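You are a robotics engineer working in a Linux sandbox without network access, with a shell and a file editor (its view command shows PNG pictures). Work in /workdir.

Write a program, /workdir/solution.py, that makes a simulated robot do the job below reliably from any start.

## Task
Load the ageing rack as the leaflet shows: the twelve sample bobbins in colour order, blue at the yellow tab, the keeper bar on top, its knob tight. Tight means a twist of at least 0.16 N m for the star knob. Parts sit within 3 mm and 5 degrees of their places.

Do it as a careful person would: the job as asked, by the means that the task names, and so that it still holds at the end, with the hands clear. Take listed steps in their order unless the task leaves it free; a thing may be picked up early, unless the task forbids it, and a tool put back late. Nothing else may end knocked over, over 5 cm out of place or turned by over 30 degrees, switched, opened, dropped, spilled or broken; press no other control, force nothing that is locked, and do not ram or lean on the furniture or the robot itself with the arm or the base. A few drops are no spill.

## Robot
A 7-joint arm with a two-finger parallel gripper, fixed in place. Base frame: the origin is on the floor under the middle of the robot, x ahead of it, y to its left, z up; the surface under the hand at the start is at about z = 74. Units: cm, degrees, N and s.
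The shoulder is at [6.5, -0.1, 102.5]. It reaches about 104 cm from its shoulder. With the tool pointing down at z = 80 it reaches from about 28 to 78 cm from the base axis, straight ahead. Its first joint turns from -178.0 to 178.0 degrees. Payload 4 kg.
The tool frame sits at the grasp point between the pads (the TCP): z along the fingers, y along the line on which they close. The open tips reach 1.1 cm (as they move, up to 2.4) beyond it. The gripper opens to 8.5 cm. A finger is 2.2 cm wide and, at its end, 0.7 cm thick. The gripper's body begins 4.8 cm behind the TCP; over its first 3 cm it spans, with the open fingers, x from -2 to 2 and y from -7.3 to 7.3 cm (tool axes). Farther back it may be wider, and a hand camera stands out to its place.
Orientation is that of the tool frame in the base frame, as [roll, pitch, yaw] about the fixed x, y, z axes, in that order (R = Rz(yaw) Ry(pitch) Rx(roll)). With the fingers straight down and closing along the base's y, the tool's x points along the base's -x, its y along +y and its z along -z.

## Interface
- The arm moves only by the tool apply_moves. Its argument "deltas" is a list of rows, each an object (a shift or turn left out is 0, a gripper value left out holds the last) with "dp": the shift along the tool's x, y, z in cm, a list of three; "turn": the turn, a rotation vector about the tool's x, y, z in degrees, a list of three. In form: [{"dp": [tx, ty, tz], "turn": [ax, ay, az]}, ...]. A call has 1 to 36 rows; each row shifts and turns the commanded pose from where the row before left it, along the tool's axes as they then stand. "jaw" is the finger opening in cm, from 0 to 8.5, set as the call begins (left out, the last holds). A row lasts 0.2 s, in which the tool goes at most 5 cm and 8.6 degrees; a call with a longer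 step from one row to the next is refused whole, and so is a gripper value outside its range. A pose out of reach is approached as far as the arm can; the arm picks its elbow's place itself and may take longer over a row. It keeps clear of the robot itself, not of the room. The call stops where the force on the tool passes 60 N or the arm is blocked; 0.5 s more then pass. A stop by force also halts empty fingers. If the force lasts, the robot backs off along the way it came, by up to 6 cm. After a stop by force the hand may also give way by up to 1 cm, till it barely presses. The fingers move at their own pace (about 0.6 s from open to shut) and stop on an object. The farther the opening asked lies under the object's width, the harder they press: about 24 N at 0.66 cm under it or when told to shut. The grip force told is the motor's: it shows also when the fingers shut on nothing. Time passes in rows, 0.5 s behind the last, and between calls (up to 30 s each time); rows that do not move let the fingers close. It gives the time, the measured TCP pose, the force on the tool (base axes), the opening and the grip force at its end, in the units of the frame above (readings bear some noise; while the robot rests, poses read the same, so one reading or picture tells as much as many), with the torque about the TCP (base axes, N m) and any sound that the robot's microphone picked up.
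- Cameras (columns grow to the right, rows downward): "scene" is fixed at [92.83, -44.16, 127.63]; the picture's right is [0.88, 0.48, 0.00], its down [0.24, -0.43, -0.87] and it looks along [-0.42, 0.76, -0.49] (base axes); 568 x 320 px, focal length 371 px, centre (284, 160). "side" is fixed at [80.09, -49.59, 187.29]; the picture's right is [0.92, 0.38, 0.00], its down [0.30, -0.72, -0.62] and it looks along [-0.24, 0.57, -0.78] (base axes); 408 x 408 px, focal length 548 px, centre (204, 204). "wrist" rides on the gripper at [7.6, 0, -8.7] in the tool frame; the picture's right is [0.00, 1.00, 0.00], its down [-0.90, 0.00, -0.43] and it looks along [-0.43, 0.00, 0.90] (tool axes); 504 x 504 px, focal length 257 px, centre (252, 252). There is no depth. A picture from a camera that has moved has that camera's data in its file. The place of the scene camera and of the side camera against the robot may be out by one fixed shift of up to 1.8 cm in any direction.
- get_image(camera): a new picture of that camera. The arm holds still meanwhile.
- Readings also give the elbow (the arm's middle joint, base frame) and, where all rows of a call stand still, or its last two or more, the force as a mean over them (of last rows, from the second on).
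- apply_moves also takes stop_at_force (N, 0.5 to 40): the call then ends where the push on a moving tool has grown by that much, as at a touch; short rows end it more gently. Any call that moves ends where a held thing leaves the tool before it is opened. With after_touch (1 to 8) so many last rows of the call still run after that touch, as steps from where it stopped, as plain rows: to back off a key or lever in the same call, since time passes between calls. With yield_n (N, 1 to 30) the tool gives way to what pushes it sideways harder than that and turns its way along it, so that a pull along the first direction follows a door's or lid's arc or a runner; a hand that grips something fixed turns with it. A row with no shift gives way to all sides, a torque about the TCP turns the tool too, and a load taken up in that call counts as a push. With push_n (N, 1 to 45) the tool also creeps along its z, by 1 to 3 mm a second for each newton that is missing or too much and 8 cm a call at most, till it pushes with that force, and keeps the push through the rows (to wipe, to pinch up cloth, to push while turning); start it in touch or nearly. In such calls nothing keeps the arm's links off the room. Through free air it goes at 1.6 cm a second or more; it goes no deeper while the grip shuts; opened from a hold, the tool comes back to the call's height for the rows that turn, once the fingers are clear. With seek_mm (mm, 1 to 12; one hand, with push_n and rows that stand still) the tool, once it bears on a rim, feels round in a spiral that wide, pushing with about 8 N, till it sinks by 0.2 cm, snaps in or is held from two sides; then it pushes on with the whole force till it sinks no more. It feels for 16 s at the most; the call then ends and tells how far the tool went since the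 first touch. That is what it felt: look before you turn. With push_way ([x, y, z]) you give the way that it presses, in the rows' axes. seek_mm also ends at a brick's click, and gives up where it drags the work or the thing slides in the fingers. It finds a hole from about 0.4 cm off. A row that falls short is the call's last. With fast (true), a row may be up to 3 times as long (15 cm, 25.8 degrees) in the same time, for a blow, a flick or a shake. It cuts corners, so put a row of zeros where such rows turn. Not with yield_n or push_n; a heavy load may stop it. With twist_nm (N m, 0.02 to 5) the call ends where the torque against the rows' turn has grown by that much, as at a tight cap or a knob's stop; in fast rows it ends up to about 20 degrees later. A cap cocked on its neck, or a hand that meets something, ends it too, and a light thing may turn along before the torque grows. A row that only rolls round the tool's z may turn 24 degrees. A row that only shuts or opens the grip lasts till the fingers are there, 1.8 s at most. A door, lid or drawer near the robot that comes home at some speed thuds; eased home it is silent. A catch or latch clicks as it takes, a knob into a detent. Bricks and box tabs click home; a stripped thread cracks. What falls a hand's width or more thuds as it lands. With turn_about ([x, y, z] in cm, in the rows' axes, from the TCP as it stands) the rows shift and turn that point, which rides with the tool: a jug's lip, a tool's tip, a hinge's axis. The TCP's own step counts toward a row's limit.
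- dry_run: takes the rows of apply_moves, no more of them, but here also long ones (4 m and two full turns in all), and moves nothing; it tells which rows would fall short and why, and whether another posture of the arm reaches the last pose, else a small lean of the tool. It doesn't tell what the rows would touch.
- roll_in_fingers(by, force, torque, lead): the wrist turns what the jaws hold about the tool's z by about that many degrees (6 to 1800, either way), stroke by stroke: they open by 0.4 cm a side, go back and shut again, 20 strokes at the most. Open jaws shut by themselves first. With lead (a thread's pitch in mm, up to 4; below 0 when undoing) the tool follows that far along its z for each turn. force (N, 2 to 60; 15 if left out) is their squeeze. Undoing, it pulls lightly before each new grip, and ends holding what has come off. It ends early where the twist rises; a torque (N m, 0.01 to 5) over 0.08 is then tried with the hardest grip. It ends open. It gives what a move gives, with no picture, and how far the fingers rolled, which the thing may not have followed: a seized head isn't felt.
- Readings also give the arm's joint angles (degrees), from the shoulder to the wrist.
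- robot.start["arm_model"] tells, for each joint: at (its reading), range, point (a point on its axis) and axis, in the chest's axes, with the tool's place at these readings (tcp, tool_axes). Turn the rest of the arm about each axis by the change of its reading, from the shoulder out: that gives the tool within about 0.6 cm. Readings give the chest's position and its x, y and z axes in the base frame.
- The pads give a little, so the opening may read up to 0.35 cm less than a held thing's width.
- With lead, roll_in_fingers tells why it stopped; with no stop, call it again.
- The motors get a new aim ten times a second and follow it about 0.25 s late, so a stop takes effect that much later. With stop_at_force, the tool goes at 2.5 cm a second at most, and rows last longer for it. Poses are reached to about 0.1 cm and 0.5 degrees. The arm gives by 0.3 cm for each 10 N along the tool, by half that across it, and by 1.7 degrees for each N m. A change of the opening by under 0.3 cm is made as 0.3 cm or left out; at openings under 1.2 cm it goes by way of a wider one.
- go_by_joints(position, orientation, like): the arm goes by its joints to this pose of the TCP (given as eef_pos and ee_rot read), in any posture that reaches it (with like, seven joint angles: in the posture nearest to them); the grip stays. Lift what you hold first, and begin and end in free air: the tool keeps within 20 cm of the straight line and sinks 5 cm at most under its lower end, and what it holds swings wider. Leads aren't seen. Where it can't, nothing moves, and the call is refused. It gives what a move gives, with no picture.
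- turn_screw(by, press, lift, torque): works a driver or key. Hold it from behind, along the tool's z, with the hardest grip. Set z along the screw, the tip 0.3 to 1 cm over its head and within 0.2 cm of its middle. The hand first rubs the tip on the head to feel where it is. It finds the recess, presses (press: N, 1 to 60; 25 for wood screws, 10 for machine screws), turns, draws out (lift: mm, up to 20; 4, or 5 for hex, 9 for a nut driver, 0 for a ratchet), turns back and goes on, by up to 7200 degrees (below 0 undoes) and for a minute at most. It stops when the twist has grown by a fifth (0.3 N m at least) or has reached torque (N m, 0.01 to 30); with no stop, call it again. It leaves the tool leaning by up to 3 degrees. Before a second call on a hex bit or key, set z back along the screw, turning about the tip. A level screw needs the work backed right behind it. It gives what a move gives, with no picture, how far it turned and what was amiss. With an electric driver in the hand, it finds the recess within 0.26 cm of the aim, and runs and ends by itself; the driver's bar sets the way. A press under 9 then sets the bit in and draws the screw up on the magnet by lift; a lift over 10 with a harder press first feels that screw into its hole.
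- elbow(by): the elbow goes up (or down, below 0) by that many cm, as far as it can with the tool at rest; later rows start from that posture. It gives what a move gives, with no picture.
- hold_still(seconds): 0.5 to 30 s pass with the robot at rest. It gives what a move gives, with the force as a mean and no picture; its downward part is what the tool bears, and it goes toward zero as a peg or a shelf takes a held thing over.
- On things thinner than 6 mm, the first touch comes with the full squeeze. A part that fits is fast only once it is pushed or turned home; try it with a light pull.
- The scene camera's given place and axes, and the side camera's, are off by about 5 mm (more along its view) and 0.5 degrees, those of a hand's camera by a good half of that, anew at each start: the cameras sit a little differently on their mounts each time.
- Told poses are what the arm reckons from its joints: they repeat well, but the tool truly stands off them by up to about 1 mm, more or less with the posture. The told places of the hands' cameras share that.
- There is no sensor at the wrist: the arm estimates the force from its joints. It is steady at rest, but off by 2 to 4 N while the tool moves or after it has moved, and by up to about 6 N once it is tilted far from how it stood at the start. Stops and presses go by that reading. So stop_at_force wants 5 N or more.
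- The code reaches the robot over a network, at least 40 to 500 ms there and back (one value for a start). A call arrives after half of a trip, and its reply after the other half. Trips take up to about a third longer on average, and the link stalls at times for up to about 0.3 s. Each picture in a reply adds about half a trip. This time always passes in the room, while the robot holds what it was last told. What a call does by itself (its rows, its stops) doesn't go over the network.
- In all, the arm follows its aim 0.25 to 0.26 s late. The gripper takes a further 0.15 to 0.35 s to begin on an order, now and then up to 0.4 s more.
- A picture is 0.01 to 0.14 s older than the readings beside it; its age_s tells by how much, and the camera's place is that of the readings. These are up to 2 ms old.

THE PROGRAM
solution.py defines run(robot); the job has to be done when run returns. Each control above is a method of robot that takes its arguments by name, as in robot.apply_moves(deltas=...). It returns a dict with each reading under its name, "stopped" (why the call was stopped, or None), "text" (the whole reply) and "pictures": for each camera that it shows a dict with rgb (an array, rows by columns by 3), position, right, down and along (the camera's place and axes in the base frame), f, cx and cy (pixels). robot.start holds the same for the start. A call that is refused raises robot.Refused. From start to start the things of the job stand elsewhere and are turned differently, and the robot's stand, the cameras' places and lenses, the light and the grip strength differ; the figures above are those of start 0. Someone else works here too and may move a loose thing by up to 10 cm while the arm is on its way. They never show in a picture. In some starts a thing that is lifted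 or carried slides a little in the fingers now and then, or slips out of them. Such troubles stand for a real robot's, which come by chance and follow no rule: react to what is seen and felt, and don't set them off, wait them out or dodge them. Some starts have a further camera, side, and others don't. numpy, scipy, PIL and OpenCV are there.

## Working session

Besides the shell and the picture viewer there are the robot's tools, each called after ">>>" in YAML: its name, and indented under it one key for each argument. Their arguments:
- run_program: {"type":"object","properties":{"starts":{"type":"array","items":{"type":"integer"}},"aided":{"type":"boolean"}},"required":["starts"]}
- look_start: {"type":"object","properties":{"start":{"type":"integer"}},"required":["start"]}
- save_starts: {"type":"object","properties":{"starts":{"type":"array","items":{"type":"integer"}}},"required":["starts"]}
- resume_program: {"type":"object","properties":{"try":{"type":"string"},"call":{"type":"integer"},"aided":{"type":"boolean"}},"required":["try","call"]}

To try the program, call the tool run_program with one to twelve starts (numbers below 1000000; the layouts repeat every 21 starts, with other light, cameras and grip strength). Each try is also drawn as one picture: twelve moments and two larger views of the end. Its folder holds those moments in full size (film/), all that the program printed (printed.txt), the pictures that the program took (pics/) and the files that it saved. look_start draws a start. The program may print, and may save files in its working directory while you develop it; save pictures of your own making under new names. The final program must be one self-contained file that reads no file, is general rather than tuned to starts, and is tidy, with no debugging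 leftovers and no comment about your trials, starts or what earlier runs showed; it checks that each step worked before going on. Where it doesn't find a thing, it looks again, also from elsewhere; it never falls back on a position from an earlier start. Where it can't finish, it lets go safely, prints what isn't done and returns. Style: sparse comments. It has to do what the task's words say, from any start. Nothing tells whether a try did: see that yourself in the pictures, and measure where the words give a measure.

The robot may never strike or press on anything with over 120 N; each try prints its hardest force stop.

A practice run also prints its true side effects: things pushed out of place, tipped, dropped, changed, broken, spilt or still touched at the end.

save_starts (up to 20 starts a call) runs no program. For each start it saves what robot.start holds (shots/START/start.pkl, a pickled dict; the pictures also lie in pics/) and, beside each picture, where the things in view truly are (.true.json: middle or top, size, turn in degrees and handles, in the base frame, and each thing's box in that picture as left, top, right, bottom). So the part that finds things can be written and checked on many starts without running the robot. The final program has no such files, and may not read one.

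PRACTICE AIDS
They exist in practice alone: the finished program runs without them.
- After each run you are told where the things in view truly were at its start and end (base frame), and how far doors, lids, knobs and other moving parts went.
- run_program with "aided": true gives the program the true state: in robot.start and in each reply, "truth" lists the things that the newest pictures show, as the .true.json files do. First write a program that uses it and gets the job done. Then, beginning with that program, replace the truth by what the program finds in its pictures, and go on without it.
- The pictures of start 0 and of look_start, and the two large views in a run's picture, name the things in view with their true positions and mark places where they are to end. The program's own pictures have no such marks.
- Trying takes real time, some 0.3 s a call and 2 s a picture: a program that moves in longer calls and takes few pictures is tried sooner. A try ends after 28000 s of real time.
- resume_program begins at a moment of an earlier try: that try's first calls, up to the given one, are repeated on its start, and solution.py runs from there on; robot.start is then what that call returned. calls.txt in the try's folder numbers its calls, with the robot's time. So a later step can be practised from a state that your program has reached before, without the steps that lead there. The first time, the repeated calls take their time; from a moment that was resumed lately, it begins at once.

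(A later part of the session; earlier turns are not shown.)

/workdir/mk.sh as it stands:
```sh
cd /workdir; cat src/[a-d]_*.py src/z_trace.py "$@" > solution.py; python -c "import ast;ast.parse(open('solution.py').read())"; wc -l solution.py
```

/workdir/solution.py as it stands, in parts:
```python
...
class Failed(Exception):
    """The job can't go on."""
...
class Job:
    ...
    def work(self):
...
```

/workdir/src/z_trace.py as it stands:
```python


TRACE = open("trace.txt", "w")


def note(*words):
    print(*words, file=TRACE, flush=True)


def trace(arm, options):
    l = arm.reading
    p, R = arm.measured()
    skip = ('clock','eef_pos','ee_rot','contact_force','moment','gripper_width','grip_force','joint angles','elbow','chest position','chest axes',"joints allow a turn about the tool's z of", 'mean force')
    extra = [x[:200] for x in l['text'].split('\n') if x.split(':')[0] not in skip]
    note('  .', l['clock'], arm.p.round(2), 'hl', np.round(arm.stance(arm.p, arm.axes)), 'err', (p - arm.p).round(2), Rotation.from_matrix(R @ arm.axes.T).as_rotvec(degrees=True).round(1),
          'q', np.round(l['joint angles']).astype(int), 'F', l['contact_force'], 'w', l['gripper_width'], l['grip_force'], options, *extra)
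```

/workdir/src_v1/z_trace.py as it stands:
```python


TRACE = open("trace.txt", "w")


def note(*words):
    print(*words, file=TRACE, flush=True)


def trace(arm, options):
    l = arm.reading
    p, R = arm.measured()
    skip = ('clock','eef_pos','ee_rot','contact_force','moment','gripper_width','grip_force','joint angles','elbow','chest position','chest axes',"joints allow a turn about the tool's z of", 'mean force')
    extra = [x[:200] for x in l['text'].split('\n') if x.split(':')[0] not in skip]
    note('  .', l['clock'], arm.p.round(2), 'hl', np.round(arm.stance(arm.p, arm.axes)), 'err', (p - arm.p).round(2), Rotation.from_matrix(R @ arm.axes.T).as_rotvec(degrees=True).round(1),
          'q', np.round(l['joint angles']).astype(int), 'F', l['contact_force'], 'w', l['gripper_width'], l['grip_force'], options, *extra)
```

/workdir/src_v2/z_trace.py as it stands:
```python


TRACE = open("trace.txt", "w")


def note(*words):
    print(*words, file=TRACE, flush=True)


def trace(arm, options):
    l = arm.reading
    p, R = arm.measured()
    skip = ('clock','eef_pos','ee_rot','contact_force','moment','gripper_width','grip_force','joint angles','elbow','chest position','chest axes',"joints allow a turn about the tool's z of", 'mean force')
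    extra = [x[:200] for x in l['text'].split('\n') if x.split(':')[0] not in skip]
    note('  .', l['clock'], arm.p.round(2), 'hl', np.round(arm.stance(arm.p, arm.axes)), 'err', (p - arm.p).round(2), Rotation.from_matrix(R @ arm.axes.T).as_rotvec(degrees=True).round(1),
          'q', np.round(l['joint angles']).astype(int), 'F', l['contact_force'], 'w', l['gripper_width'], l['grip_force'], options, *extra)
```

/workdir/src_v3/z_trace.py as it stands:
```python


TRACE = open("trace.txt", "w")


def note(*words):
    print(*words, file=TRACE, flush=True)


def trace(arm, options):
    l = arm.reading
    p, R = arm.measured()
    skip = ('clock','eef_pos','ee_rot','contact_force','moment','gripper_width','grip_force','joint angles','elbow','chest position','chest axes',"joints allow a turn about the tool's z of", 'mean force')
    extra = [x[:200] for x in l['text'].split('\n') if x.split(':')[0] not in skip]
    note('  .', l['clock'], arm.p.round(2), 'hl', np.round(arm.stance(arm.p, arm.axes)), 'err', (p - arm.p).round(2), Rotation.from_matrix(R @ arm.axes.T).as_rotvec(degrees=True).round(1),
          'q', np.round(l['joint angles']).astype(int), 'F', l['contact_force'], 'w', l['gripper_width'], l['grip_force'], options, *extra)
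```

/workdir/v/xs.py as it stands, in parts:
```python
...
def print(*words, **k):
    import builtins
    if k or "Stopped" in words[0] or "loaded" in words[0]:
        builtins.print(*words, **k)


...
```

>>> run_program:
  starts: [20,63,64,65,66,67,68,69,71,76,79,81]

```text
start 20: the program ran to its end; ended at 656 s after 269 calls; force stops 0; side effects: none; picture: runs/031_start20/film.png
truly, at the start (base frame, cm): blue sample bobbin middle [68.0, 13.2, 75.8], turned -120.0 degrees; orange sample bobbin middle [39.9, 51.8, 75.8], turned -44.0 degrees; green sample bobbin middle [85.2, 8.7, 75.8], turned -41.0 degrees; brown sample bobbin middle [20.0, 45.3, 75.8], turned 111.0 degrees; grey sample bobbin middle [56.1, -6.8, 75.8], turned -6.0 degrees; white sample bobbin middle [18.3, 33.5, 75.8], turned -158.0 degrees; red sample bobbin middle [25.2, 63.5, 75.8], turned -107.0 degrees; black sample bobbin middle [68.5, -1.7, 75.8], turned 55.0 degrees; yellow sample bobbin middle [73.8, 5.4, 75.8], turned -96.0 degrees; purple sample bobbin middle [31.8, 48.4, 75.8], turned -118.0 degrees; pink sample bobbin middle [59.7, 5.8, 75.8], turned -141.0 degrees; teal sample bobbin middle [9.2, 41.3, 75.8], turned -122.0 degrees; keeper bar middle [35.7, 18.0, 75.6], turned -47.0 degrees; star knob middle [51.2, 4.2, 75.0], turned 110.0 degrees; ageing rack middle [48.1, 26.9, 77.2], turned -45.0 degrees; leaflet middle [60.1, 54.2, 87.3], turned -46.0 degrees
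truly, at the end (base frame, cm): blue sample bobbin middle [41.5, 38.6, 77.0], turned -140.0 degrees; orange sample bobbin middle [45.5, 34.6, 77.0], turned -74.0 degrees; green sample bobbin middle [49.4, 30.6, 77.0], turned -101.0 degrees; brown sample bobbin middle [53.4, 26.6, 77.0], turned 81.0 degrees; grey sample bobbin middle [57.3, 22.7, 77.0], turned 14.0 degrees; white sample bobbin middle [61.3, 18.7, 77.0], turned -158.0 degrees; red sample bobbin middle [36.4, 33.4, 77.0], turned 174.0 degrees; black sample bobbin middle [40.4, 29.5, 77.0], turned 5.0 degrees; yellow sample bobbin middle [44.3, 25.5, 77.0], turned -117.0 degrees; purple sample bobbin middle [48.3, 21.6, 77.0], turned 151.0 degrees; pink sample bobbin middle [52.2, 17.6, 77.0], turned -141.0 degrees; teal sample bobbin middle [56.2, 13.6, 77.0], turned 147.0 degrees; keeper bar middle [48.8, 26.1, 79.2], turned -45.0 degrees; star knob middle [48.8, 26.1, 80.6], turned -152.0 degrees; ageing rack middle [48.1, 26.8, 77.2], turned -45.0 degrees; leaflet middle [60.1, 54.2, 87.3], turned -46.0 degrees
black bobbin: it is no longer there
The rack is loaded and its knob is tight.

start 63: the program ran to its end; ended at 630 s after 271 calls; force stops 0; side effects: none; picture: runs/031_start63/film.png
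truly, at the start (base frame, cm): blue sample bobbin middle [63.1, 13.4, 75.8], turned -117.0 degrees; orange sample bobbin middle [35.8, 54.4, 75.8], turned -37.0 degrees; green sample bobbin middle [90.7, 16.5, 75.8], turned 71.0 degrees; brown sample bobbin middle [19.8, 50.4, 75.8], turned -78.0 degrees; grey sample bobbin middle [74.1, -0.7, 75.8], turned 88.0 degrees; white sample bobbin middle [21.6, 42.0, 75.8], turned -149.0 degrees; red sample bobbin middle [25.8, 57.9, 75.8], turned 151.0 degrees; black sample bobbin middle [65.4, -2.0, 75.8], turned -136.0 degrees; yellow sample bobbin middle [63.4, 28.7, 75.8], turned -42.0 degrees; purple sample bobbin middle [28.2, 46.7, 75.8], turned -111.0 degrees; pink sample bobbin middle [58.7, 4.3, 75.8], turned -51.0 degrees; teal sample bobbin middle [11.3, 40.7, 75.8], turned 153.0 degrees; keeper bar middle [31.7, 20.6, 75.6], turned -42.0 degrees; star knob middle [50.8, 2.2, 75.0], turned -50.0 degrees; ageing rack middle [44.5, 30.4, 77.2], turned -45.0 degrees
truly, at the end (base frame, cm): blue sample bobbin middle [37.9, 42.1, 77.0], turned -126.0 degrees; orange sample bobbin middle [41.9, 38.1, 77.0], turned -66.0 degrees; green sample bobbin middle [45.8, 34.1, 77.0], turned -30.0 degrees; brown sample bobbin middle [49.8, 30.2, 77.0], turned -109.0 degrees; grey sample bobbin middle [53.8, 26.2, 77.0], turned 78.0 degrees; white sample bobbin middle [57.7, 22.2, 77.0], turned -179.0 degrees; red sample bobbin middle [32.8, 37.0, 77.0], turned 92.0 degrees; black sample bobbin middle [36.8, 33.0, 77.0], turned -176.0 degrees; yellow sample bobbin middle [40.8, 29.0, 77.0], turned -151.0 degrees; purple sample bobbin middle [44.7, 25.1, 77.0], turned 170.0 degrees; pink sample bobbin middle [48.7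, 21.1, 77.0], turned -42.0 degrees; teal sample bobbin middle [52.6, 17.2, 77.0], turned 62.0 degrees; keeper bar middle [45.3, 29.6, 79.2], turned -45.0 degrees; star knob middle [45.3, 29.6, 80.6], turned 44.0 degrees; ageing rack middle [44.6, 30.3, 77.2], turned -45.0 degrees; leaflet middle [58.5, 58.1, 87.3], turned -39.0 degrees
green bobbin: the arm was held up
The rack is loaded and its knob is tight.

start 64: the program ran to its end; ended at 583 s after 246 calls; force stops 0; side effects: none; picture: runs/031_start64/film.png
truly, at the start (base frame, cm): blue sample bobbin middle [70.7, 11.5, 75.8], turned -144.0 degrees; orange sample bobbin middle [38.8, 53.7, 75.8], turned 125.0 degrees; green sample bobbin middle [90.6, 9.4, 75.8], turned -115.0 degrees; brown sample bobbin middle [27.1, 61.4, 75.8], turned -168.0 degrees; grey sample bobbin middle [60.3, -1.4, 75.8], turned -88.0 degrees; white sample bobbin middle [23.5, 40.4, 75.8], turned -64.0 degrees; red sample bobbin middle [42.4, 70.0, 75.8], turned 124.0 degrees; black sample bobbin middle [74.6, 0.1, 75.8], turned 96.0 degrees; yellow sample bobbin middle [76.4, 23.6, 75.8], turned -120.0 degrees; purple sample bobbin middle [50.9, 48.9, 75.8], turned -147.0 degrees; pink sample bobbin middle [65.3, 6.0, 75.8], turned -8.0 degrees; teal sample bobbin middle [17.4, 51.5, 75.8], turned 56.0 degrees; keeper bar middle [38.7, 21.2, 75.6], turned -45.0 degrees; star knob middle [56.1, 7.6, 75.0], turned -151.0 degrees; ageing rack middle [51.6, 30.4, 77.2], turned -45.0 degrees
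truly, at the end (base frame, cm): blue sample bobbin middle [45.0, 42.2, 77.0], turned -114.0 degrees; orange sample bobbin middle [49.0, 38.3, 77.0], turned 94.0 degrees; green sample bobbin middle [52.9, 34.3, 77.0], turned -145.0 degrees; brown sample bobbin middle [56.9, 30.3, 77.0], turned 142.0 degrees; grey sample bobbin middle [60.9, 26.3, 77.0], turned -67.0 degrees; white sample bobbin middle [64.8, 22.4, 77.0], turned -84.0 degrees; red sample bobbin middle [39.9, 37.1, 77.0], turned 74.0 degrees; black sample bobbin middle [43.9, 33.1, 77.0], turned 47.0 degrees; yellow sample bobbin middle [47.9, 29.2, 77.0], turned -141.0 degrees; purple sample bobbin middle [51.8, 25.2, 77.0], turned 112.0 degrees; pink sample bobbin middle [55.8, 21.2, 77.0], turned 2.0 degrees; teal sample bobbin middle [59.7, 17.3, 77.0], turned -54.0 degrees; keeper bar middle [52.4, 29.8, 79.2], turned -45.0 degrees; star knob middle [52.4, 29.7, 80.6], turned -59.0 degrees; ageing rack middle [51.6, 30.4, 77.2], turned -45.0 degrees; leaflet middle [66.1, 57.3, 87.3], turned -42.0 degrees
The rack is loaded and its knob is tight.

start 65: the program ran to its end; ended at 699 s after 315 calls; force stops 0; side effects: none; picture: runs/031_start65/film.png
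truly, at the start (base frame, cm): blue sample bobbin middle [69.5, 17.3, 75.8], turned -117.0 degrees; orange sample bobbin middle [35.5, 66.1, 75.8], turned -57.0 degrees; green sample bobbin middle [78.7, 21.5, 75.8], turned -52.0 degrees; brown sample bobbin middle [17.9, 67.4, 75.8], turned -160.0 degrees; grey sample bobbin middle [65.9, 2.5, 75.8], turned 129.0 degrees; white sample bobbin middle [19.1, 53.0, 75.8], turned 3.0 degrees; red sample bobbin middle [25.9, 69.1, 75.8], turned 46.0 degrees; black sample bobbin middle [75.9, 11.9, 75.8], turned -173.0 degrees; yellow sample bobbin middle [73.0, 26.6, 75.8], turned 105.0 degrees; purple sample bobbin middle [29.2, 59.8, 75.8], turned -62.0 degrees; pink sample bobbin middle [59.0, 14.7, 75.8], turned -22.0 degrees; teal sample bobbin middle [11.6, 58.0, 75.8], turned 63.0 degrees; keeper bar middle [35.9, 30.8, 75.6], turned -44.0 degrees; star knob middle [54.6, 7.1, 75.0], turned 19.0 degrees
truly, at the end (base frame, cm): blue sample bobbin middle [41.4, 52.8, 77.0], turned -124.0 degrees; orange sample bobbin middle [45.4, 48.8, 77.0], turned -107.0 degrees; green sample bobbin middle [49.3, 44.9, 77.0], turned -83.0 degrees; brown sample bobbin middle [53.3, 40.9, 77.0], turned 140.0 degrees; grey sample bobbin middle [57.3, 36.9, 77.0], turned 128.0 degrees; white sample bobbin middle [61.2, 33.0, 77.0], turned -37.0 degrees; red sample bobbin middle [36.3, 47.7, 77.0], turned -34.0 degrees; black sample bobbin middle [40.3, 43.7, 77.0], turned 138.0 degrees; yellow sample bobbin middle [44.2, 39.7, 77.0], turned 75.0 degrees; purple sample bobbin middle [48.2, 35.8, 77.0], turned -162.0 degrees; pink sample bobbin middle [52.2, 31.9, 77.0], turned -177.0 degrees; teal sample bobbin middle [56.1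, 27.9, 77.0], turned -77.0 degrees; keeper bar middle [48.8, 40.4, 79.2], turned -45.0 degrees; star knob middle [48.8, 40.3, 80.6], turned 120.0 degrees; ageing rack middle [48.1, 41.0, 77.2], turned -45.0 degrees; leaflet middle [57.4, 70.9, 87.3], turned -45.0 degrees
blue bobbin: it is no longer there
pink bobbin: it slipped out of the fingers
pink bobbin: it has to be set down first
The rack is loaded and its knob is tight.

start 66: the program ran to its end; ended at 652 s after 250 calls; force stops 0; side effects: none; picture: runs/031_start66/film.png
truly, at the start (base frame, cm): blue sample bobbin middle [72.6, 7.2, 75.8], turned -127.0 degrees; orange sample bobbin middle [39.0, 51.6, 75.8], turned -113.0 degrees; green sample bobbin middle [83.2, 12.1, 75.8], turned -147.0 degrees; brown sample bobbin middle [27.3, 54.6, 75.8], turned -146.0 degrees; grey sample bobbin middle [68.9, 14.9, 75.8], turned -123.0 degrees; white sample bobbin middle [21.8, 35.7, 75.8], turned 100.0 degrees; red sample bobbin middle [26.3, 64.4, 75.8], turned 163.0 degrees; black sample bobbin middle [76.5, -4.2, 75.8], turned -114.0 degrees; yellow sample bobbin middle [76.1, 19.5, 75.8], turned -55.0 degrees; purple sample bobbin middle [28.5, 43.5, 75.8], turned -8.0 degrees; pink sample bobbin middle [62.2, 7.5, 75.8], turned -107.0 degrees; teal sample bobbin middle [19.4, 48.2, 75.8], turned -48.0 degrees; keeper bar middle [39.1, 21.5, 75.6], turned -49.0 degrees; star knob middle [53.9, 1.7, 75.0], turned -113.0 degrees; ageing rack middle [51.6, 30.4, 77.2], turned -45.0 degrees
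truly, at the end (base frame, cm): blue sample bobbin middle [44.9, 42.2, 77.0], turned -147.0 degrees; orange sample bobbin middle [48.9, 38.2, 77.0], turned -144.0 degrees; green sample bobbin middle [52.9, 34.3, 77.0], turned -168.0 degrees; brown sample bobbin middle [56.8, 30.3, 77.0], turned 174.0 degrees; grey sample bobbin middle [60.8, 26.4, 77.0], turned -143.0 degrees; white sample bobbin middle [64.8, 22.4, 77.0], turned 90.0 degrees; red sample bobbin middle [39.9, 37.1, 77.0], turned 94.0 degrees; black sample bobbin middle [43.8, 33.1, 77.0], turned -154.0 degrees; yellow sample bobbin middle [47.8, 29.2, 77.0], turned -76.0 degrees; purple sample bobbin middle [51.8, 25.2, 77.0], turned -99.0 degrees; pink sample bobbin middle [55.7, 21.3, 77.0], turned -98.0 degrees; teal sample bobbin middle [59.7, 17.3, 77.0], turned -148.0 degrees; keeper bar middle [52.3, 29.7, 79.2], turned -45.0 degrees; star knob middle [52.3, 29.7, 80.6], turned -3.0 degrees; ageing rack middle [51.6, 30.5, 77.2], turned -45.0 degrees; leaflet middle [66.3, 59.4, 87.3], turned -48.0 degrees
The rack is loaded and its knob is tight.

start 67: the program ran to its end; ended at 682 s after 246 calls; force stops 0; side effects: none; picture: runs/031_start67/film.png
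truly, at the start (base frame, cm): blue sample bobbin middle [65.5, 8.2, 75.8], turned -61.0 degrees; orange sample bobbin middle [35.0, 57.3, 75.8], turned -69.0 degrees; green sample bobbin middle [85.3, 7.9, 75.8], turned -141.0 degrees; brown sample bobbin middle [21.9, 57.6, 75.8], turned -13.0 degrees; grey sample bobbin middle [67.9, -9.8, 75.8], turned 49.0 degrees; white sample bobbin middle [25.1, 36.9, 75.8], turned -152.0 degrees; red sample bobbin middle [24.3, 69.2, 75.8], turned 79.0 degrees; black sample bobbin middle [75.8, 3.4, 75.8], turned -70.0 degrees; yellow sample bobbin middle [75.7, 21.6, 75.8], turned -3.0 degrees; purple sample bobbin middle [30.6, 42.6, 75.8], turned -139.0 degrees; pink sample bobbin middle [58.2, -3.2, 75.8], turned -137.0 degrees; teal sample bobbin middle [16.1, 45.7, 75.8], turned 154.0 degrees; keeper bar middle [39.6, 20.3, 75.6], turned -42.0 degrees; star knob middle [53.6, 4.0, 75.0], turned -96.0 degrees; ageing rack middle [51.6, 30.4, 77.2], turned -45.0 degrees
truly, at the end (base frame, cm): blue sample bobbin middle [45.0, 42.2, 77.0], turned -70.0 degrees; orange sample bobbin middle [49.0, 38.2, 77.0], turned -110.0 degrees; green sample bobbin middle [52.9, 34.2, 77.0], turned -171.0 degrees; brown sample bobbin middle [56.9, 30.3, 77.0], turned -54.0 degrees; grey sample bobbin middle [60.8, 26.3, 77.0], turned 59.0 degrees; white sample bobbin middle [64.8, 22.3, 77.0], turned -162.0 degrees; red sample bobbin middle [39.9, 37.1, 77.0], turned -1.0 degrees; black sample bobbin middle [43.9, 33.1, 77.0], turned -121.0 degrees; yellow sample bobbin middle [47.8, 29.1, 77.0], turned -24.0 degrees; purple sample bobbin middle [51.8, 25.2, 77.0], turned 131.0 degrees; pink sample bobbin middle [55.7, 21.2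, 77.0], turned -116.0 degrees; teal sample bobbin middle [59.7, 17.2, 77.0], turned 53.0 degrees; keeper bar middle [52.4, 29.7, 79.2], turned -45.0 degrees; star knob middle [52.3, 29.7, 80.6], turned 4.0 degrees; ageing rack middle [51.6, 30.4, 77.2], turned -45.0 degrees; leaflet middle [66.2, 57.6, 87.3], turned -35.0 degrees
The rack is loaded and its knob is tight.

start 68: the program ran to its end; ended at 633 s after 246 calls; force stops 0; side effects: none; picture: runs/031_start68/film.png
truly, at the start (base frame, cm): blue sample bobbin middle [57.2, 8.3, 75.8], turned -136.0 degrees; orange sample bobbin middle [38.4, 56.4, 75.8], turned -178.0 degrees; green sample bobbin middle [82.4, 11.4, 75.8], turned 137.0 degrees; brown sample bobbin middle [20.3, 54.7, 75.8], turned 124.0 degrees; grey sample bobbin middle [54.2, -0.1, 75.8], turned 98.0 degrees; white sample bobbin middle [29.5, 41.5, 75.8], turned -152.0 degrees; red sample bobbin middle [32.2, 64.1, 75.8], turned 7.0 degrees; black sample bobbin middle [66.7, -2.2, 75.8], turned -118.0 degrees; yellow sample bobbin middle [75.6, 21.2, 75.8], turned 128.0 degrees; purple sample bobbin middle [28.1, 51.9, 75.8], turned 24.0 degrees; pink sample bobbin middle [67.8, 8.2, 75.8], turned -135.0 degrees; teal sample bobbin middle [13.0, 50.7, 75.8], turned -20.0 degrees; keeper bar middle [39.2, 20.9, 75.6], turned -45.0 degrees; star knob middle [46.4, 3.7, 75.0], turned -43.0 degrees; ageing rack middle [51.6, 30.4, 77.2], turned -45.0 degrees
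truly, at the end (base frame, cm): blue sample bobbin middle [45.0, 42.2, 77.0], turned -125.0 degrees; orange sample bobbin middle [49.0, 38.2, 77.0], turned 142.0 degrees; green sample bobbin middle [52.9, 34.2, 77.0], turned 117.0 degrees; brown sample bobbin middle [56.9, 30.3, 77.0], turned 84.0 degrees; grey sample bobbin middle [60.8, 26.3, 77.0], turned 109.0 degrees; white sample bobbin middle [64.8, 22.4, 77.0], turned -172.0 degrees; red sample bobbin middle [39.9, 37.1, 77.0], turned -73.0 degrees; black sample bobbin middle [43.9, 33.1, 77.0], turned -158.0 degrees; yellow sample bobbin middle [47.9, 29.2, 77.0], turned 108.0 degrees; purple sample bobbin middle [51.8, 25.2, 77.0], turned -91.0 degrees; pink sample bobbin middle [55.8, 21.2, 77.0], turned -135.0 degrees; teal sample bobbin middle [59.7, 17.3, 77.0], turned -130.0 degrees; keeper bar middle [52.4, 29.8, 79.2], turned -45.0 degrees; star knob middle [52.4, 29.7, 80.6], turned 57.0 degrees; ageing rack middle [51.6, 30.4, 77.2], turned -45.0 degrees; leaflet middle [60.5, 60.2, 87.3], turned -44.0 degrees
The rack is loaded and its knob is tight.

start 69: the program ran to its end; ended at 570 s after 245 calls; force stops 0; side effects: none; picture: runs/031_start69/film.png
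truly, at the start (base frame, cm): blue sample bobbin middle [68.6, 18.0, 75.8], turned -19.0 degrees; orange sample bobbin middle [38.8, 59.6, 75.8], turned -96.0 degrees; green sample bobbin middle [83.4, 18.0, 75.8], turned 17.0 degrees; brown sample bobbin middle [21.9, 62.7, 75.8], turned 70.0 degrees; grey sample bobbin middle [67.3, 0.7, 75.8], turned 48.0 degrees; white sample bobbin middle [25.3, 47.6, 75.8], turned 18.0 degrees; red sample bobbin middle [35.7, 74.0, 75.8], turned 111.0 degrees; black sample bobbin middle [73.5, 5.8, 75.8], turned -10.0 degrees; yellow sample bobbin middle [73.8, 24.9, 75.8], turned -167.0 degrees; purple sample bobbin middle [32.5, 53.3, 75.8], turned -148.0 degrees; pink sample bobbin middle [61.1, 9.3, 75.8], turned -38.0 degrees; teal sample bobbin middle [16.6, 56.3, 75.8], turned -175.0 degrees; keeper bar middle [38.8, 28.4, 75.6], turned -42.0 degrees; star knob middle [50.0, 7.9, 75.0], turned -93.0 degrees; ageing rack middle [51.6, 37.5, 77.2], turned -45.0 degrees
truly, at the end (base frame, cm): blue sample bobbin middle [45.0, 49.3, 77.0], turned -39.0 degrees; orange sample bobbin middle [49.0, 45.3, 77.0], turned -135.0 degrees; green sample bobbin middle [52.9, 41.3, 77.0], turned -13.0 degrees; brown sample bobbin middle [56.9, 37.4, 77.0], turned 21.0 degrees; grey sample bobbin middle [60.8, 33.4, 77.0], turned 37.0 degrees; white sample bobbin middle [64.8, 29.4, 77.0], turned -11.0 degrees; red sample bobbin middle [39.9, 44.2, 77.0], turned 31.0 degrees; black sample bobbin middle [43.9, 40.2, 77.0], turned -60.0 degrees; yellow sample bobbin middle [47.8, 36.2, 77.0], turned 163.0 degrees; purple sample bobbin middle [51.8, 32.3, 77.0], turned 92.0 degrees; pink sample bobbin middle [55.7, 28.3, 77.0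], turned -27.0 degrees; teal sample bobbin middle [59.7, 24.3, 77.0], turned 55.0 degrees; keeper bar middle [52.4, 36.7, 79.2], turned -45.0 degrees; star knob middle [52.3, 36.8, 80.6], turned 3.0 degrees; ageing rack middle [51.6, 37.5, 77.2], turned -45.0 degrees; leaflet middle [63.1, 64.7, 87.3], turned -47.0 degrees
The rack is loaded and its knob is tight.

start 71: the program ran to its end; ended at 617 s after 249 calls; force stops 0; side effects: none; picture: runs/031_start71/film.png
truly, at the start (base frame, cm): blue sample bobbin middle [68.7, 12.8, 75.8], turned -119.0 degrees; orange sample bobbin middle [37.7, 50.5, 75.8], turned 12.0 degrees; green sample bobbin middle [81.7, 7.7, 75.8], turned -115.0 degrees; brown sample bobbin middle [22.1, 49.6, 75.8], turned -171.0 degrees; grey sample bobbin middle [63.0, -7.9, 75.8], turned 178.0 degrees; white sample bobbin middle [16.2, 31.0, 75.8], turned -137.0 degrees; red sample bobbin middle [12.4, 52.9, 75.8], turned 121.0 degrees; black sample bobbin middle [73.6, 4.2, 75.8], turned -150.0 degrees; yellow sample bobbin middle [75.9, 17.1, 75.8], turned -168.0 degrees; purple sample bobbin middle [21.4, 38.2, 75.8], turned -162.0 degrees; pink sample bobbin middle [66.5, 1.6, 75.8], turned -141.0 degrees; teal sample bobbin middle [11.0, 39.2, 75.8], turned 59.0 degrees; keeper bar middle [36.1, 17.8, 75.6], turned -47.0 degrees; star knob middle [51.4, 1.3, 75.0], turned 156.0 degrees; ageing rack middle [48.1, 26.9, 77.2], turned -45.0 degrees
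truly, at the end (base frame, cm): blue sample bobbin middle [41.5, 38.7, 77.0], turned -139.0 degrees; orange sample bobbin middle [45.4, 34.7, 77.0], turned -18.0 degrees; green sample bobbin middle [49.4, 30.8, 77.0], turned -135.0 degrees; brown sample bobbin middle [53.3, 26.8, 77.0], turned 159.0 degrees; grey sample bobbin middle [57.3, 22.8, 77.0], turned -172.0 degrees; white sample bobbin middle [61.3, 18.9, 77.0], turned -147.0 degrees; red sample bobbin middle [36.4, 33.6, 77.0], turned 62.0 degrees; black sample bobbin middle [40.3, 29.6, 77.0], turned 160.0 degrees; yellow sample bobbin middle [44.3, 25.7, 77.0], turned 172.0 degrees; purple sample bobbin middle [48.2, 21.7, 77.0], turned 128.0 degrees; pink sample bobbin middle [52.2, 17.8, 77.0], turned -141.0 degrees; teal sample bobbin middle [56.1, 13.8, 77.0], turned -32.0 degrees; keeper bar middle [48.9, 26.2, 79.2], turned -45.0 degrees; star knob middle [48.8, 26.2, 80.6], turned -100.0 degrees; ageing rack middle [48.1, 26.9, 77.2], turned -45.0 degrees; leaflet middle [60.8, 50.6, 87.3], turned -41.0 degrees
The rack is loaded and its knob is tight.

start 76: the program ran to its end; ended at 569 s after 246 calls; force stops 0; side effects: none; picture: runs/031_start76/film.png
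truly, at the start (base frame, cm): blue sample bobbin middle [72.9, 4.1, 75.8], turned 32.0 degrees; orange sample bobbin middle [44.9, 44.8, 75.8], turned 62.0 degrees; green sample bobbin middle [84.2, 0.5, 75.8], turned 137.0 degrees; brown sample bobbin middle [22.5, 47.5, 75.8], turned -87.0 degrees; grey sample bobbin middle [73.3, -14.3, 75.8], turned 108.0 degrees; white sample bobbin middle [29.7, 27.8, 75.8], turned 149.0 degrees; red sample bobbin middle [31.1, 53.2, 75.8], turned 133.0 degrees; black sample bobbin middle [91.2, -3.7, 75.8], turned -135.0 degrees; yellow sample bobbin middle [79.9, 10.6, 75.8], turned 18.0 degrees; purple sample bobbin middle [34.3, 39.3, 75.8], turned -127.0 degrees; pink sample bobbin middle [69.1, -6.3, 75.8], turned -39.0 degrees; teal sample bobbin middle [22.1, 32.6, 75.8], turned 52.0 degrees; keeper bar middle [46.3, 13.8, 75.6], turned -45.0 degrees; star knob middle [64.8, -0.2, 75.0], turned 128.0 degrees
truly, at the end (base frame, cm): blue sample bobbin middle [52.1, 35.1, 77.0], turned 22.0 degrees; orange sample bobbin middle [56.1, 31.1, 77.0], turned 41.0 degrees; green sample bobbin middle [60.0, 27.2, 77.0], turned 117.0 degrees; brown sample bobbin middle [64.0, 23.2, 77.0], turned -118.0 degrees; grey sample bobbin middle [67.9, 19.3, 77.0], turned 108.0 degrees; white sample bobbin middle [71.9, 15.3, 77.0], turned 168.0 degrees; red sample bobbin middle [46.9, 30.0, 77.0], turned 73.0 degrees; black sample bobbin middle [51.0, 26.1, 77.0], turned 5.0 degrees; yellow sample bobbin middle [54.9, 22.1, 77.0], turned -2.0 degrees; purple sample bobbin middle [58.8, 18.1, 77.0], turned 153.0 degrees; pink sample bobbin middle [62.8, 14.1, 77.0], turned -39.0 degrees; teal sample bobbin middle [66.8, 10.2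, 77.0], turned -9.0 degrees; keeper bar middle [59.5, 22.6, 79.2], turned -45.0 degrees; star knob middle [59.4, 22.7, 80.6], turned -143.0 degrees; ageing rack middle [58.7, 23.4, 77.2], turned -45.0 degrees; leaflet middle [64.2, 48.5, 87.3], turned -46.0 degrees
The rack is loaded and its knob is tight.

start 79: the program ran to its end; ended at 589 s after 250 calls; force stops 0; side effects: none; picture: runs/031_start79/film.png
truly, at the start (base frame, cm): blue sample bobbin middle [64.1, 8.9, 75.8], turned -134.0 degrees; orange sample bobbin middle [34.3, 49.8, 75.8], turned -40.0 degrees; green sample bobbin middle [75.1, 3.4, 75.8], turned -38.0 degrees; brown sample bobbin middle [18.8, 56.3, 75.8], turned 105.0 degrees; grey sample bobbin middle [63.1, -10.6, 75.8], turned -154.0 degrees; white sample bobbin middle [18.1, 29.7, 75.8], turned -86.0 degrees; red sample bobbin middle [29.4, 60.0, 75.8], turned 137.0 degrees; black sample bobbin middle [69.4, -5.4, 75.8], turned -176.0 degrees; yellow sample bobbin middle [69.0, 13.3, 75.8], turned 42.0 degrees; purple sample bobbin middle [21.8, 43.2, 75.8], turned 41.0 degrees; pink sample bobbin middle [61.5, -0.5, 75.8], turned 92.0 degrees; teal sample bobbin middle [11.9, 42.5, 75.8], turned 35.0 degrees; keeper bar middle [35.7, 17.3, 75.6], turned -45.0 degrees; star knob middle [48.9, 1.1, 75.0], turned -153.0 degrees; ageing rack middle [48.1, 26.9, 77.2], turned -45.0 degrees; leaflet middle [60.8, 54.3, 87.3], turned -44.0 degrees
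truly, at the end (base frame, cm): blue sample bobbin middle [41.4, 38.7, 77.0], turned 126.0 degrees; orange sample bobbin middle [45.4, 34.7, 77.0], turned -69.0 degrees; green sample bobbin middle [49.4, 30.8, 77.0], turned -58.0 degrees; brown sample bobbin middle [53.4, 26.8, 77.0], turned 65.0 degrees; grey sample bobbin middle [57.3, 22.8, 77.0], turned -104.0 degrees; white sample bobbin middle [61.3, 18.9, 77.0], turned -85.0 degrees; red sample bobbin middle [36.3, 33.6, 77.0], turned 77.0 degrees; black sample bobbin middle [40.3, 29.6, 77.0], turned 145.0 degrees; yellow sample bobbin middle [44.3, 25.6, 77.0], turned 33.0 degrees; purple sample bobbin middle [48.3, 21.7, 77.0], turned -49.0 degrees; pink sample bobbin middle [52.2, 17.8, 77.0], turned 111.0 degrees; teal sample bobbin middle [56.2, 13.8, 77.0], turned -66.0 degrees; keeper bar middle [48.8, 26.2, 79.2], turned -45.0 degrees; star knob middle [48.8, 26.2, 80.6], turned -50.0 degrees; ageing rack middle [48.1, 26.9, 77.2], turned -45.0 degrees; leaflet middle [60.8, 54.3, 87.3], turned -44.0 degrees
The rack is loaded and its knob is tight.

start 81: the program ran to its end; ended at 746 s after 272 calls; force stops 0; side effects: none; picture: runs/031_start81/film.png
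truly, at the start (base frame, cm): blue sample bobbin middle [65.8, 11.9, 75.8], turned -118.0 degrees; orange sample bobbin middle [35.2, 55.9, 75.8], turned -56.0 degrees; green sample bobbin middle [91.3, 11.9, 75.8], turned -146.0 degrees; brown sample bobbin middle [27.7, 52.7, 75.8], turned 126.0 degrees; grey sample bobbin middle [70.0, -5.0, 75.8], turned -121.0 degrees; white sample bobbin middle [24.2, 39.7, 75.8], turned 89.0 degrees; red sample bobbin middle [35.6, 71.7, 75.8], turned -141.0 degrees; black sample bobbin middle [79.8, 4.6, 75.8], turned -65.0 degrees; yellow sample bobbin middle [72.6, 7.8, 75.8], turned 105.0 degrees; purple sample bobbin middle [33.8, 45.0, 75.8], turned -24.0 degrees; pink sample bobbin middle [61.7, 5.9, 75.8], turned -138.0 degrees; teal sample bobbin middle [11.8, 47.9, 75.8], turned 102.0 degrees; keeper bar middle [39.2, 20.9, 75.6], turned -45.0 degrees; star knob middle [54.5, 3.0, 75.0], turned -31.0 degrees; ageing rack middle [51.6, 30.4, 77.2], turned -45.0 degrees
truly, at the end (base frame, cm): blue sample bobbin middle [45.0, 42.2, 77.0], turned -88.0 degrees; orange sample bobbin middle [48.9, 38.2, 77.0], turned -96.0 degrees; green sample bobbin middle [52.9, 34.3, 77.0], turned 165.0 degrees; brown sample bobbin middle [56.8, 30.3, 77.0], turned 95.0 degrees; grey sample bobbin middle [60.8, 26.4, 77.0], turned -120.0 degrees; white sample bobbin middle [64.7, 22.4, 77.0], turned 65.0 degrees; red sample bobbin middle [39.9, 37.1, 77.0], turned 142.0 degrees; black sample bobbin middle [43.9, 33.1, 77.0], turned -116.0 degrees; yellow sample bobbin middle [47.8, 29.2, 77.0], turned 86.0 degrees; purple sample bobbin middle [51.8, 25.2, 77.0], turned -98.0 degrees; pink sample bobbin middle [55.7, 21.3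, 77.0], turned -129.0 degrees; teal sample bobbin middle [59.7, 17.3, 77.0], turned -8.0 degrees; keeper bar middle [52.4, 29.7, 79.2], turned -45.0 degrees; star knob middle [52.3, 29.7, 80.6], turned 74.0 degrees; ageing rack middle [51.6, 30.4, 77.2], turned -45.0 degrees; leaflet middle [63.6, 59.0, 87.3], turned -54.0 degrees
keeper bar: it slipped out of the fingers
The rack is loaded and its knob is tight.
```

```bash
cd /workdir && cmp solution.py runs/031_start63/solution.py && echo "solution.py is the file that ran" && ls runs/031_start63 && cat runs/031_start63/printed.txt | cut -c1-300 | head; sed -n 1,5p runs/031_start63/calls.txt; cat chk.py | head -40
```

```text
solution.py is the file that ran
calls.txt
film
film.png
pics
printed.txt
solution.py
green bobbin: the arm was held up
The rack is loaded and its knob is tight.
1 1.0 s apply_moves
2 8.9 s go_by_joints
3 9.0 s get_image
4 15.3 s apply_moves
5 15.4 s get_image
"""Brief of a run's notes."""
import sys,re,glob
for d in sys.argv[1:]:
    L=[l.rstrip() for l in open(d+'/trace.txt')]
    print('==',d)
    for i,l in enumerate(L):
        show=False
        if l.startswith(('RETRY','STRAYS','search','  ->','knob','SET','DROP','UNTANGLE','  truth')): show=True
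        if l.startswith('INSPECT') and (int(l.split()[-1])<9 or max(abs(float(x)) for x in re.search(r'\[(.*?)\]',l)[1].split()[:2])>0.2): show=True
        if l.startswith('rack') and not any(x.startswith('rack') for x in L[i+1:]): show=True
        if l.startswith(('grasp','seat ')):
            m=re.search(r'\(\((\S+), (\S+)\)',l)
            if not m or float(m[2])<0.1 or 'False' in l: show=True; l=l.split('{')[0]
        if l.startswith('travel'):
            m=re.search(r'\((\S+), (\S+),',l)
            if float(m[2])<1.0 or float(m[1])>2.5: show=True
        if l.startswith('slide on') and float(l.split()[-1])>0.3: show=True
        if l.startswith('in hand'):
            m=re.search(r'\[(.*?)\] (\S+) free \[(.*?)\] (\S+) (\S+)',l)
            if max(abs(float(x)) for x in m[1].split())>0.22 or float(m[2])<0.6 or float(m[4])>5: show=True
        if l.startswith(('seated?','  seated')):
            m=re.search(r'\[(.*?)\] (\S+)',l)
            if max(abs(float(x)) for x in m[1].split())>0.3 or float(m[2])<0.6: show=True
        if l.startswith('  bobbin'):
            w=l.split()
            if float(w[2])>3: show=True
        if l.startswith('  .') and ('out of reach' in l and 'elbow' not in l or 'blocked' in l or 'thud' in l or 'sound' in l or 'left the tool' in l): show=True; l=l[:50]+' ... '+l[l.rindex('}'):]
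        if show: print(i+1,l[:190].replace('np.float64','').replace('array',''))
```

View /workdir/runs/031_start63/film.png

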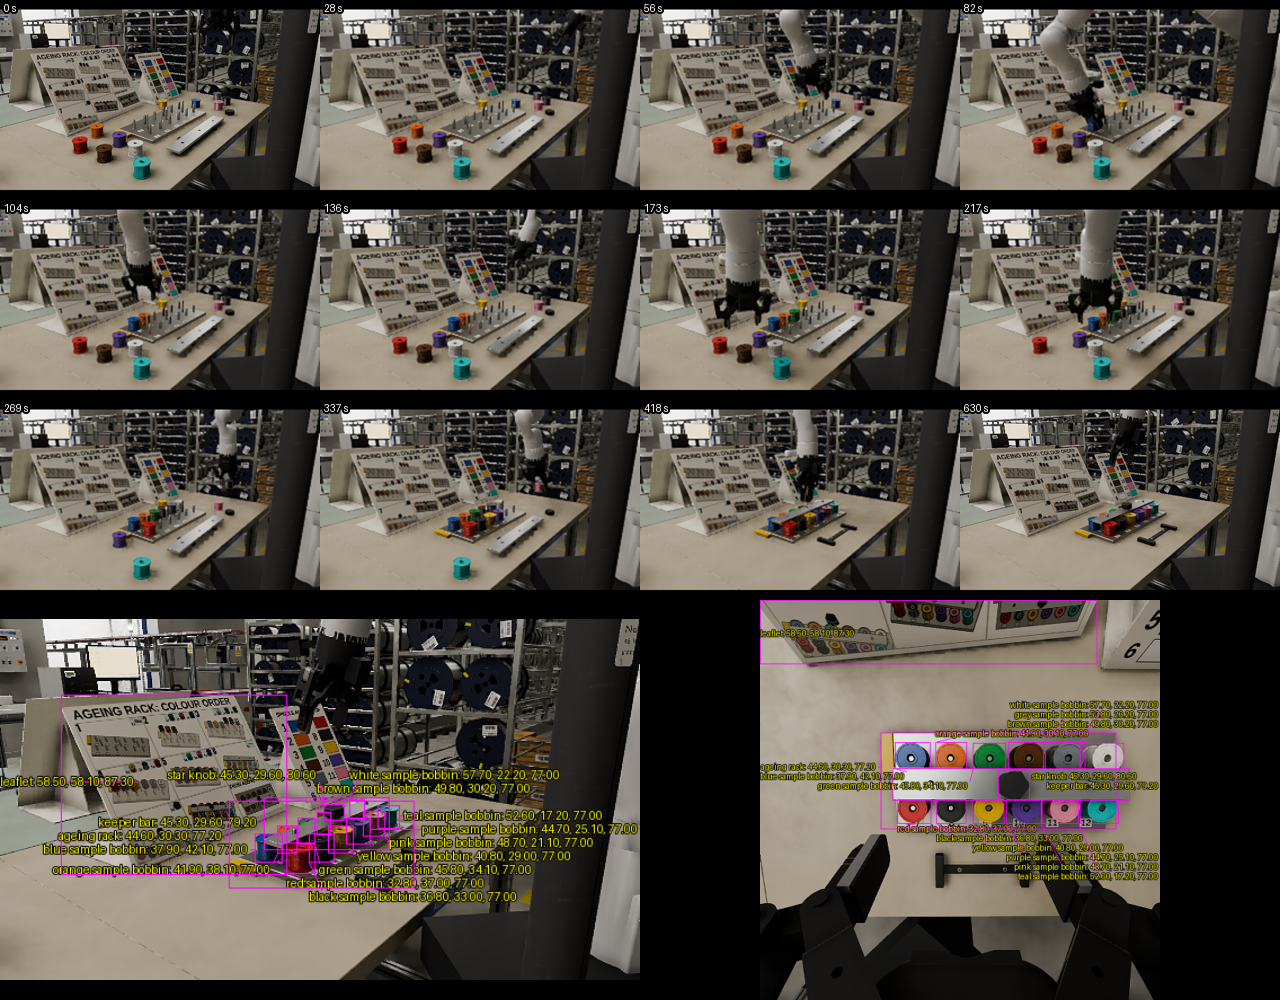

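```bash
cd /workdir && cp solution.py final_v1.py && rm -rf src_v4 && cp -r src src_v4 && grep -h "roll_in_fingers" runs/025_start59/trace.txt | tail -2 | sed 's/.* w /w /' | cut -c1-420
python - <<'E'
import numpy as np
# end truth of run 031: 12 bobbins in order, bar, knob, rack
D={20:"41.5 38.6 45.5 34.6 49.4 30.6 53.4 26.6 57.3 22.7 61.3 18.7 36.4 33.4 40.4 29.5 44.3 25.5 48.3 21.6 52.2 17.6 56.2 13.6 48.8 26.1 48.8 26.1 48.1 26.8",
63:"37.9 42.1 41.9 38.1 45.8 34.1 49.8 30.2 53.8 26.2 57.7 22.2 32.8 37.0 36.8 33.0 40.8 29.0 44.7 25.1 48.7 21.1 52.6 17.2 45.3 29.6 45.3 29.6 44.6 30.3",
64:"45.0 42.2 49.0 38.3 52.9 34.3 56.9 30.3 60.9 26.3 64.8 22.4 39.9 37.1 43.9 33.1 47.9 29.2 51.8 25.2 55.8 21.2 59.7 17.3 52.4 29.8 52.4 29.7 51.6 30.4",
65:"41.4 52.8 45.4 48.8 49.3 44.9 53.3 40.9 57.3 36.9 61.2 33.0 36.3 47.7 40.3 43.7 44.2 39.7 48.2 35.8 52.2 31.9 56.1 27.9 48.8 40.4 48.8 40.3 48.1 41.0",
66:"44.9 42.2 48.9 38.2 52.9 34.3 56.8 30.3 60.8 26.4 64.8 22.4 39.9 37.1 43.8 33.1 47.8 29.2 51.8 25.2 55.7 21.3 59.7 17.3 52.3 29.7 52.3 29.7 51.6 30.5",
67:"45.0 42.2 49.0 38.2 52.9 34.2 56.9 30.3 60.8 26.3 64.8 22.3 39.9 37.1 43.9 33.1 47.8 29.1 51.8 25.2 55.7 21.2 59.7 17.2 52.4 29.7 52.3 29.7 51.6 30.4",
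68:"45.0 42.2 49.0 38.2 52.9 34.2 56.9 30.3 60.8 26.3 64.8 22.4 39.9 37.1 43.9 33.1 47.9 29.2 51.8 25.2 55.8 21.2 59.7 17.3 52.4 29.8 52.4 29.7 51.6 30.4",
69:"45.0 49.3 49.0 45.3 52.9 41.3 56.9 37.4 60.8 33.4 64.8 29.4 39.9 44.2 43.9 40.2 47.8 36.2 51.8 32.3 55.7 28.3 59.7 24.3 52.4 36.7 52.3 36.8 51.6 37.5",
71:"41.5 38.7 45.4 34.7 49.4 30.8 53.3 26.8 57.3 22.8 61.3 18.9 36.4 33.6 40.3 29.6 44.3 25.7 48.2 21.7 52.2 17.8 56.1 13.8 48.9 26.2 48.8 26.2 48.1 26.9",
76:"52.1 35.1 56.1 31.1 60.0 27.2 64.0 23.2 67.9 19.3 71.9 15.3 46.9 30.0 51.0 26.1 54.9 22.1 58.8 18.1 62.8 14.1 66.8 10.2 59.5 22.6 59.4 22.7 58.7 23.4",
79:"41.4 38.7 45.4 34.7 49.4 30.8 53.4 26.8 57.3 22.8 61.3 18.9 36.3 33.6 40.3 29.6 44.3 25.6 48.3 21.7 52.2 17.8 56.2 13.8 48.8 26.2 48.8 26.2 48.1 26.9",
81:"45.0 42.2 48.9 38.2 52.9 34.3 56.8 30.3 60.8 26.4 64.7 22.4 39.9 37.1 43.9 33.1 47.8 29.2 51.8 25.2 55.7 21.3 59.7 17.3 52.4 29.7 52.3 29.7 51.6 30.4"}
c=np.sqrt(.5); R=np.array([[c,c],[-c,c]])
want=np.array([[5.6*(k%6-2.5),3.6 if k<6 else -3.6] for k in range(12)]+[[0,0],[0,0]])+[1,0]
for s,t in D.items():
    p=np.array(t.split(),float).reshape(-1,2)
    print(s,'worst offset %.1f mm'%(10*np.linalg.norm((p[:14]-p[14])@R-want,axis=1).max()))
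E
sh mk.sh && cat >> solution.py <<'E'


class Short(Job):
    def fit(self, part):
        if part.name == "brown":
            raise Failed("enough")
        super().fit(part)


def run(robot):
    Short(robot).work()
E
```

```text
w 5.7 0.1 {'roll_in_fingers': {'by': 720, 'lead': 1.25, 'torque': 0.28, 'force': 20}} fingers rolled: 659.0 strokes: 6 stopped: the twist at the wrist rose to the torque asked for
w 5.55 0.0 {'roll_in_fingers': {'by': 720, 'lead': 1.25, 'torque': 0.28, 'force': 20}} fingers rolled: 0.0 strokes: 2 stopped: the twist at the wrist rose to the torque asked for
20 worst offset 0.9 mm
63 worst offset 0.8 mm
64 worst offset 1.5 mm
65 worst offset 1.1 mm
66 worst offset 0.9 mm
67 worst offset 0.9 mm
68 worst offset 1.4 mm
69 worst offset 1.3 mm
71 worst offset 0.9 mm
76 worst offset 1.3 mm
79 worst offset 0.9 mm
81 worst offset 1.0 mm
1625 solution.py
```

>>> run_program:
  starts: [63]
  aided: true

```text
start 63: the program ran to its end; ended at 170 s after 96 calls; force stops 0; side effects: none; picture: runs/032_start63/film.png
truly, at the start (base frame, cm): blue sample bobbin middle [63.1, 13.4, 75.8], turned -117.0 degrees; orange sample bobbin middle [35.8, 54.4, 75.8], turned -37.0 degrees; green sample bobbin middle [90.7, 16.5, 75.8], turned 71.0 degrees; brown sample bobbin middle [19.8, 50.4, 75.8], turned -78.0 degrees; grey sample bobbin middle [74.1, -0.7, 75.8], turned 88.0 degrees; white sample bobbin middle [21.6, 42.0, 75.8], turned -149.0 degrees; red sample bobbin middle [25.8, 57.9, 75.8], turned 151.0 degrees; black sample bobbin middle [65.4, -2.0, 75.8], turned -136.0 degrees; yellow sample bobbin middle [63.4, 28.7, 75.8], turned -42.0 degrees; purple sample bobbin middle [28.2, 46.7, 75.8], turned -111.0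 degrees; pink sample bobbin middle [58.7, 4.3, 75.8], turned -51.0 degrees; teal sample bobbin middle [11.3, 40.7, 75.8], turned 153.0 degrees; keeper bar middle [31.7, 20.6, 75.6], turned -42.0 degrees; star knob middle [50.8, 2.2, 75.0], turned -50.0 degrees; ageing rack middle [44.5, 30.4, 77.2], turned -45.0 degrees
truly, at the end (base frame, cm): blue sample bobbin middle [38.0, 42.2, 77.0], turned -126.0 degrees; orange sample bobbin middle [41.9, 38.3, 77.0], turned -67.0 degrees; green sample bobbin middle [45.9, 34.3, 77.0], turned -19.0 degrees; brown sample bobbin middle [19.8, 50.4, 75.8], turned -78.0 degrees; grey sample bobbin middle [74.1, -0.7, 75.8], turned 88.0 degrees; white sample bobbin middle [21.6, 42.0, 75.8], turned -149.0 degrees; red sample bobbin middle [25.8, 57.9, 75.8], turned 151.0 degrees; black sample bobbin middle [65.4, -2.0, 75.8], turned -136.0 degrees; yellow sample bobbin middle [63.4, 28.7, 75.8], turned -42.0 degrees; purple sample bobbin middle [28.2, 46.7, 75.8], turned -111.0 degrees; pink sample bobbin middle [58.7, 4.3, 75.8], turned -51.0 degrees; teal sample bobbin middle [11.3, 40.7, 75.8], turned 153.0 degrees; keeper bar middle [31.7, 20.6, 75.6], turned -42.0 degrees; star knob middle [50.8, 2.2, 75.0], turned -50.0 degrees; ageing rack middle [44.6, 30.4, 77.2], turned -45.0 degrees; leaflet middle [58.5, 58.1, 87.3], turned -39.0 degrees
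green bobbin: the arm was held up
Stopped: enough. Not fitted: brown bobbin, grey bobbin, white bobbin, red bobbin, black bobbin, yellow bobbin, purple bobbin, pink bobbin, teal bobbin, keeper bar, knob.
```

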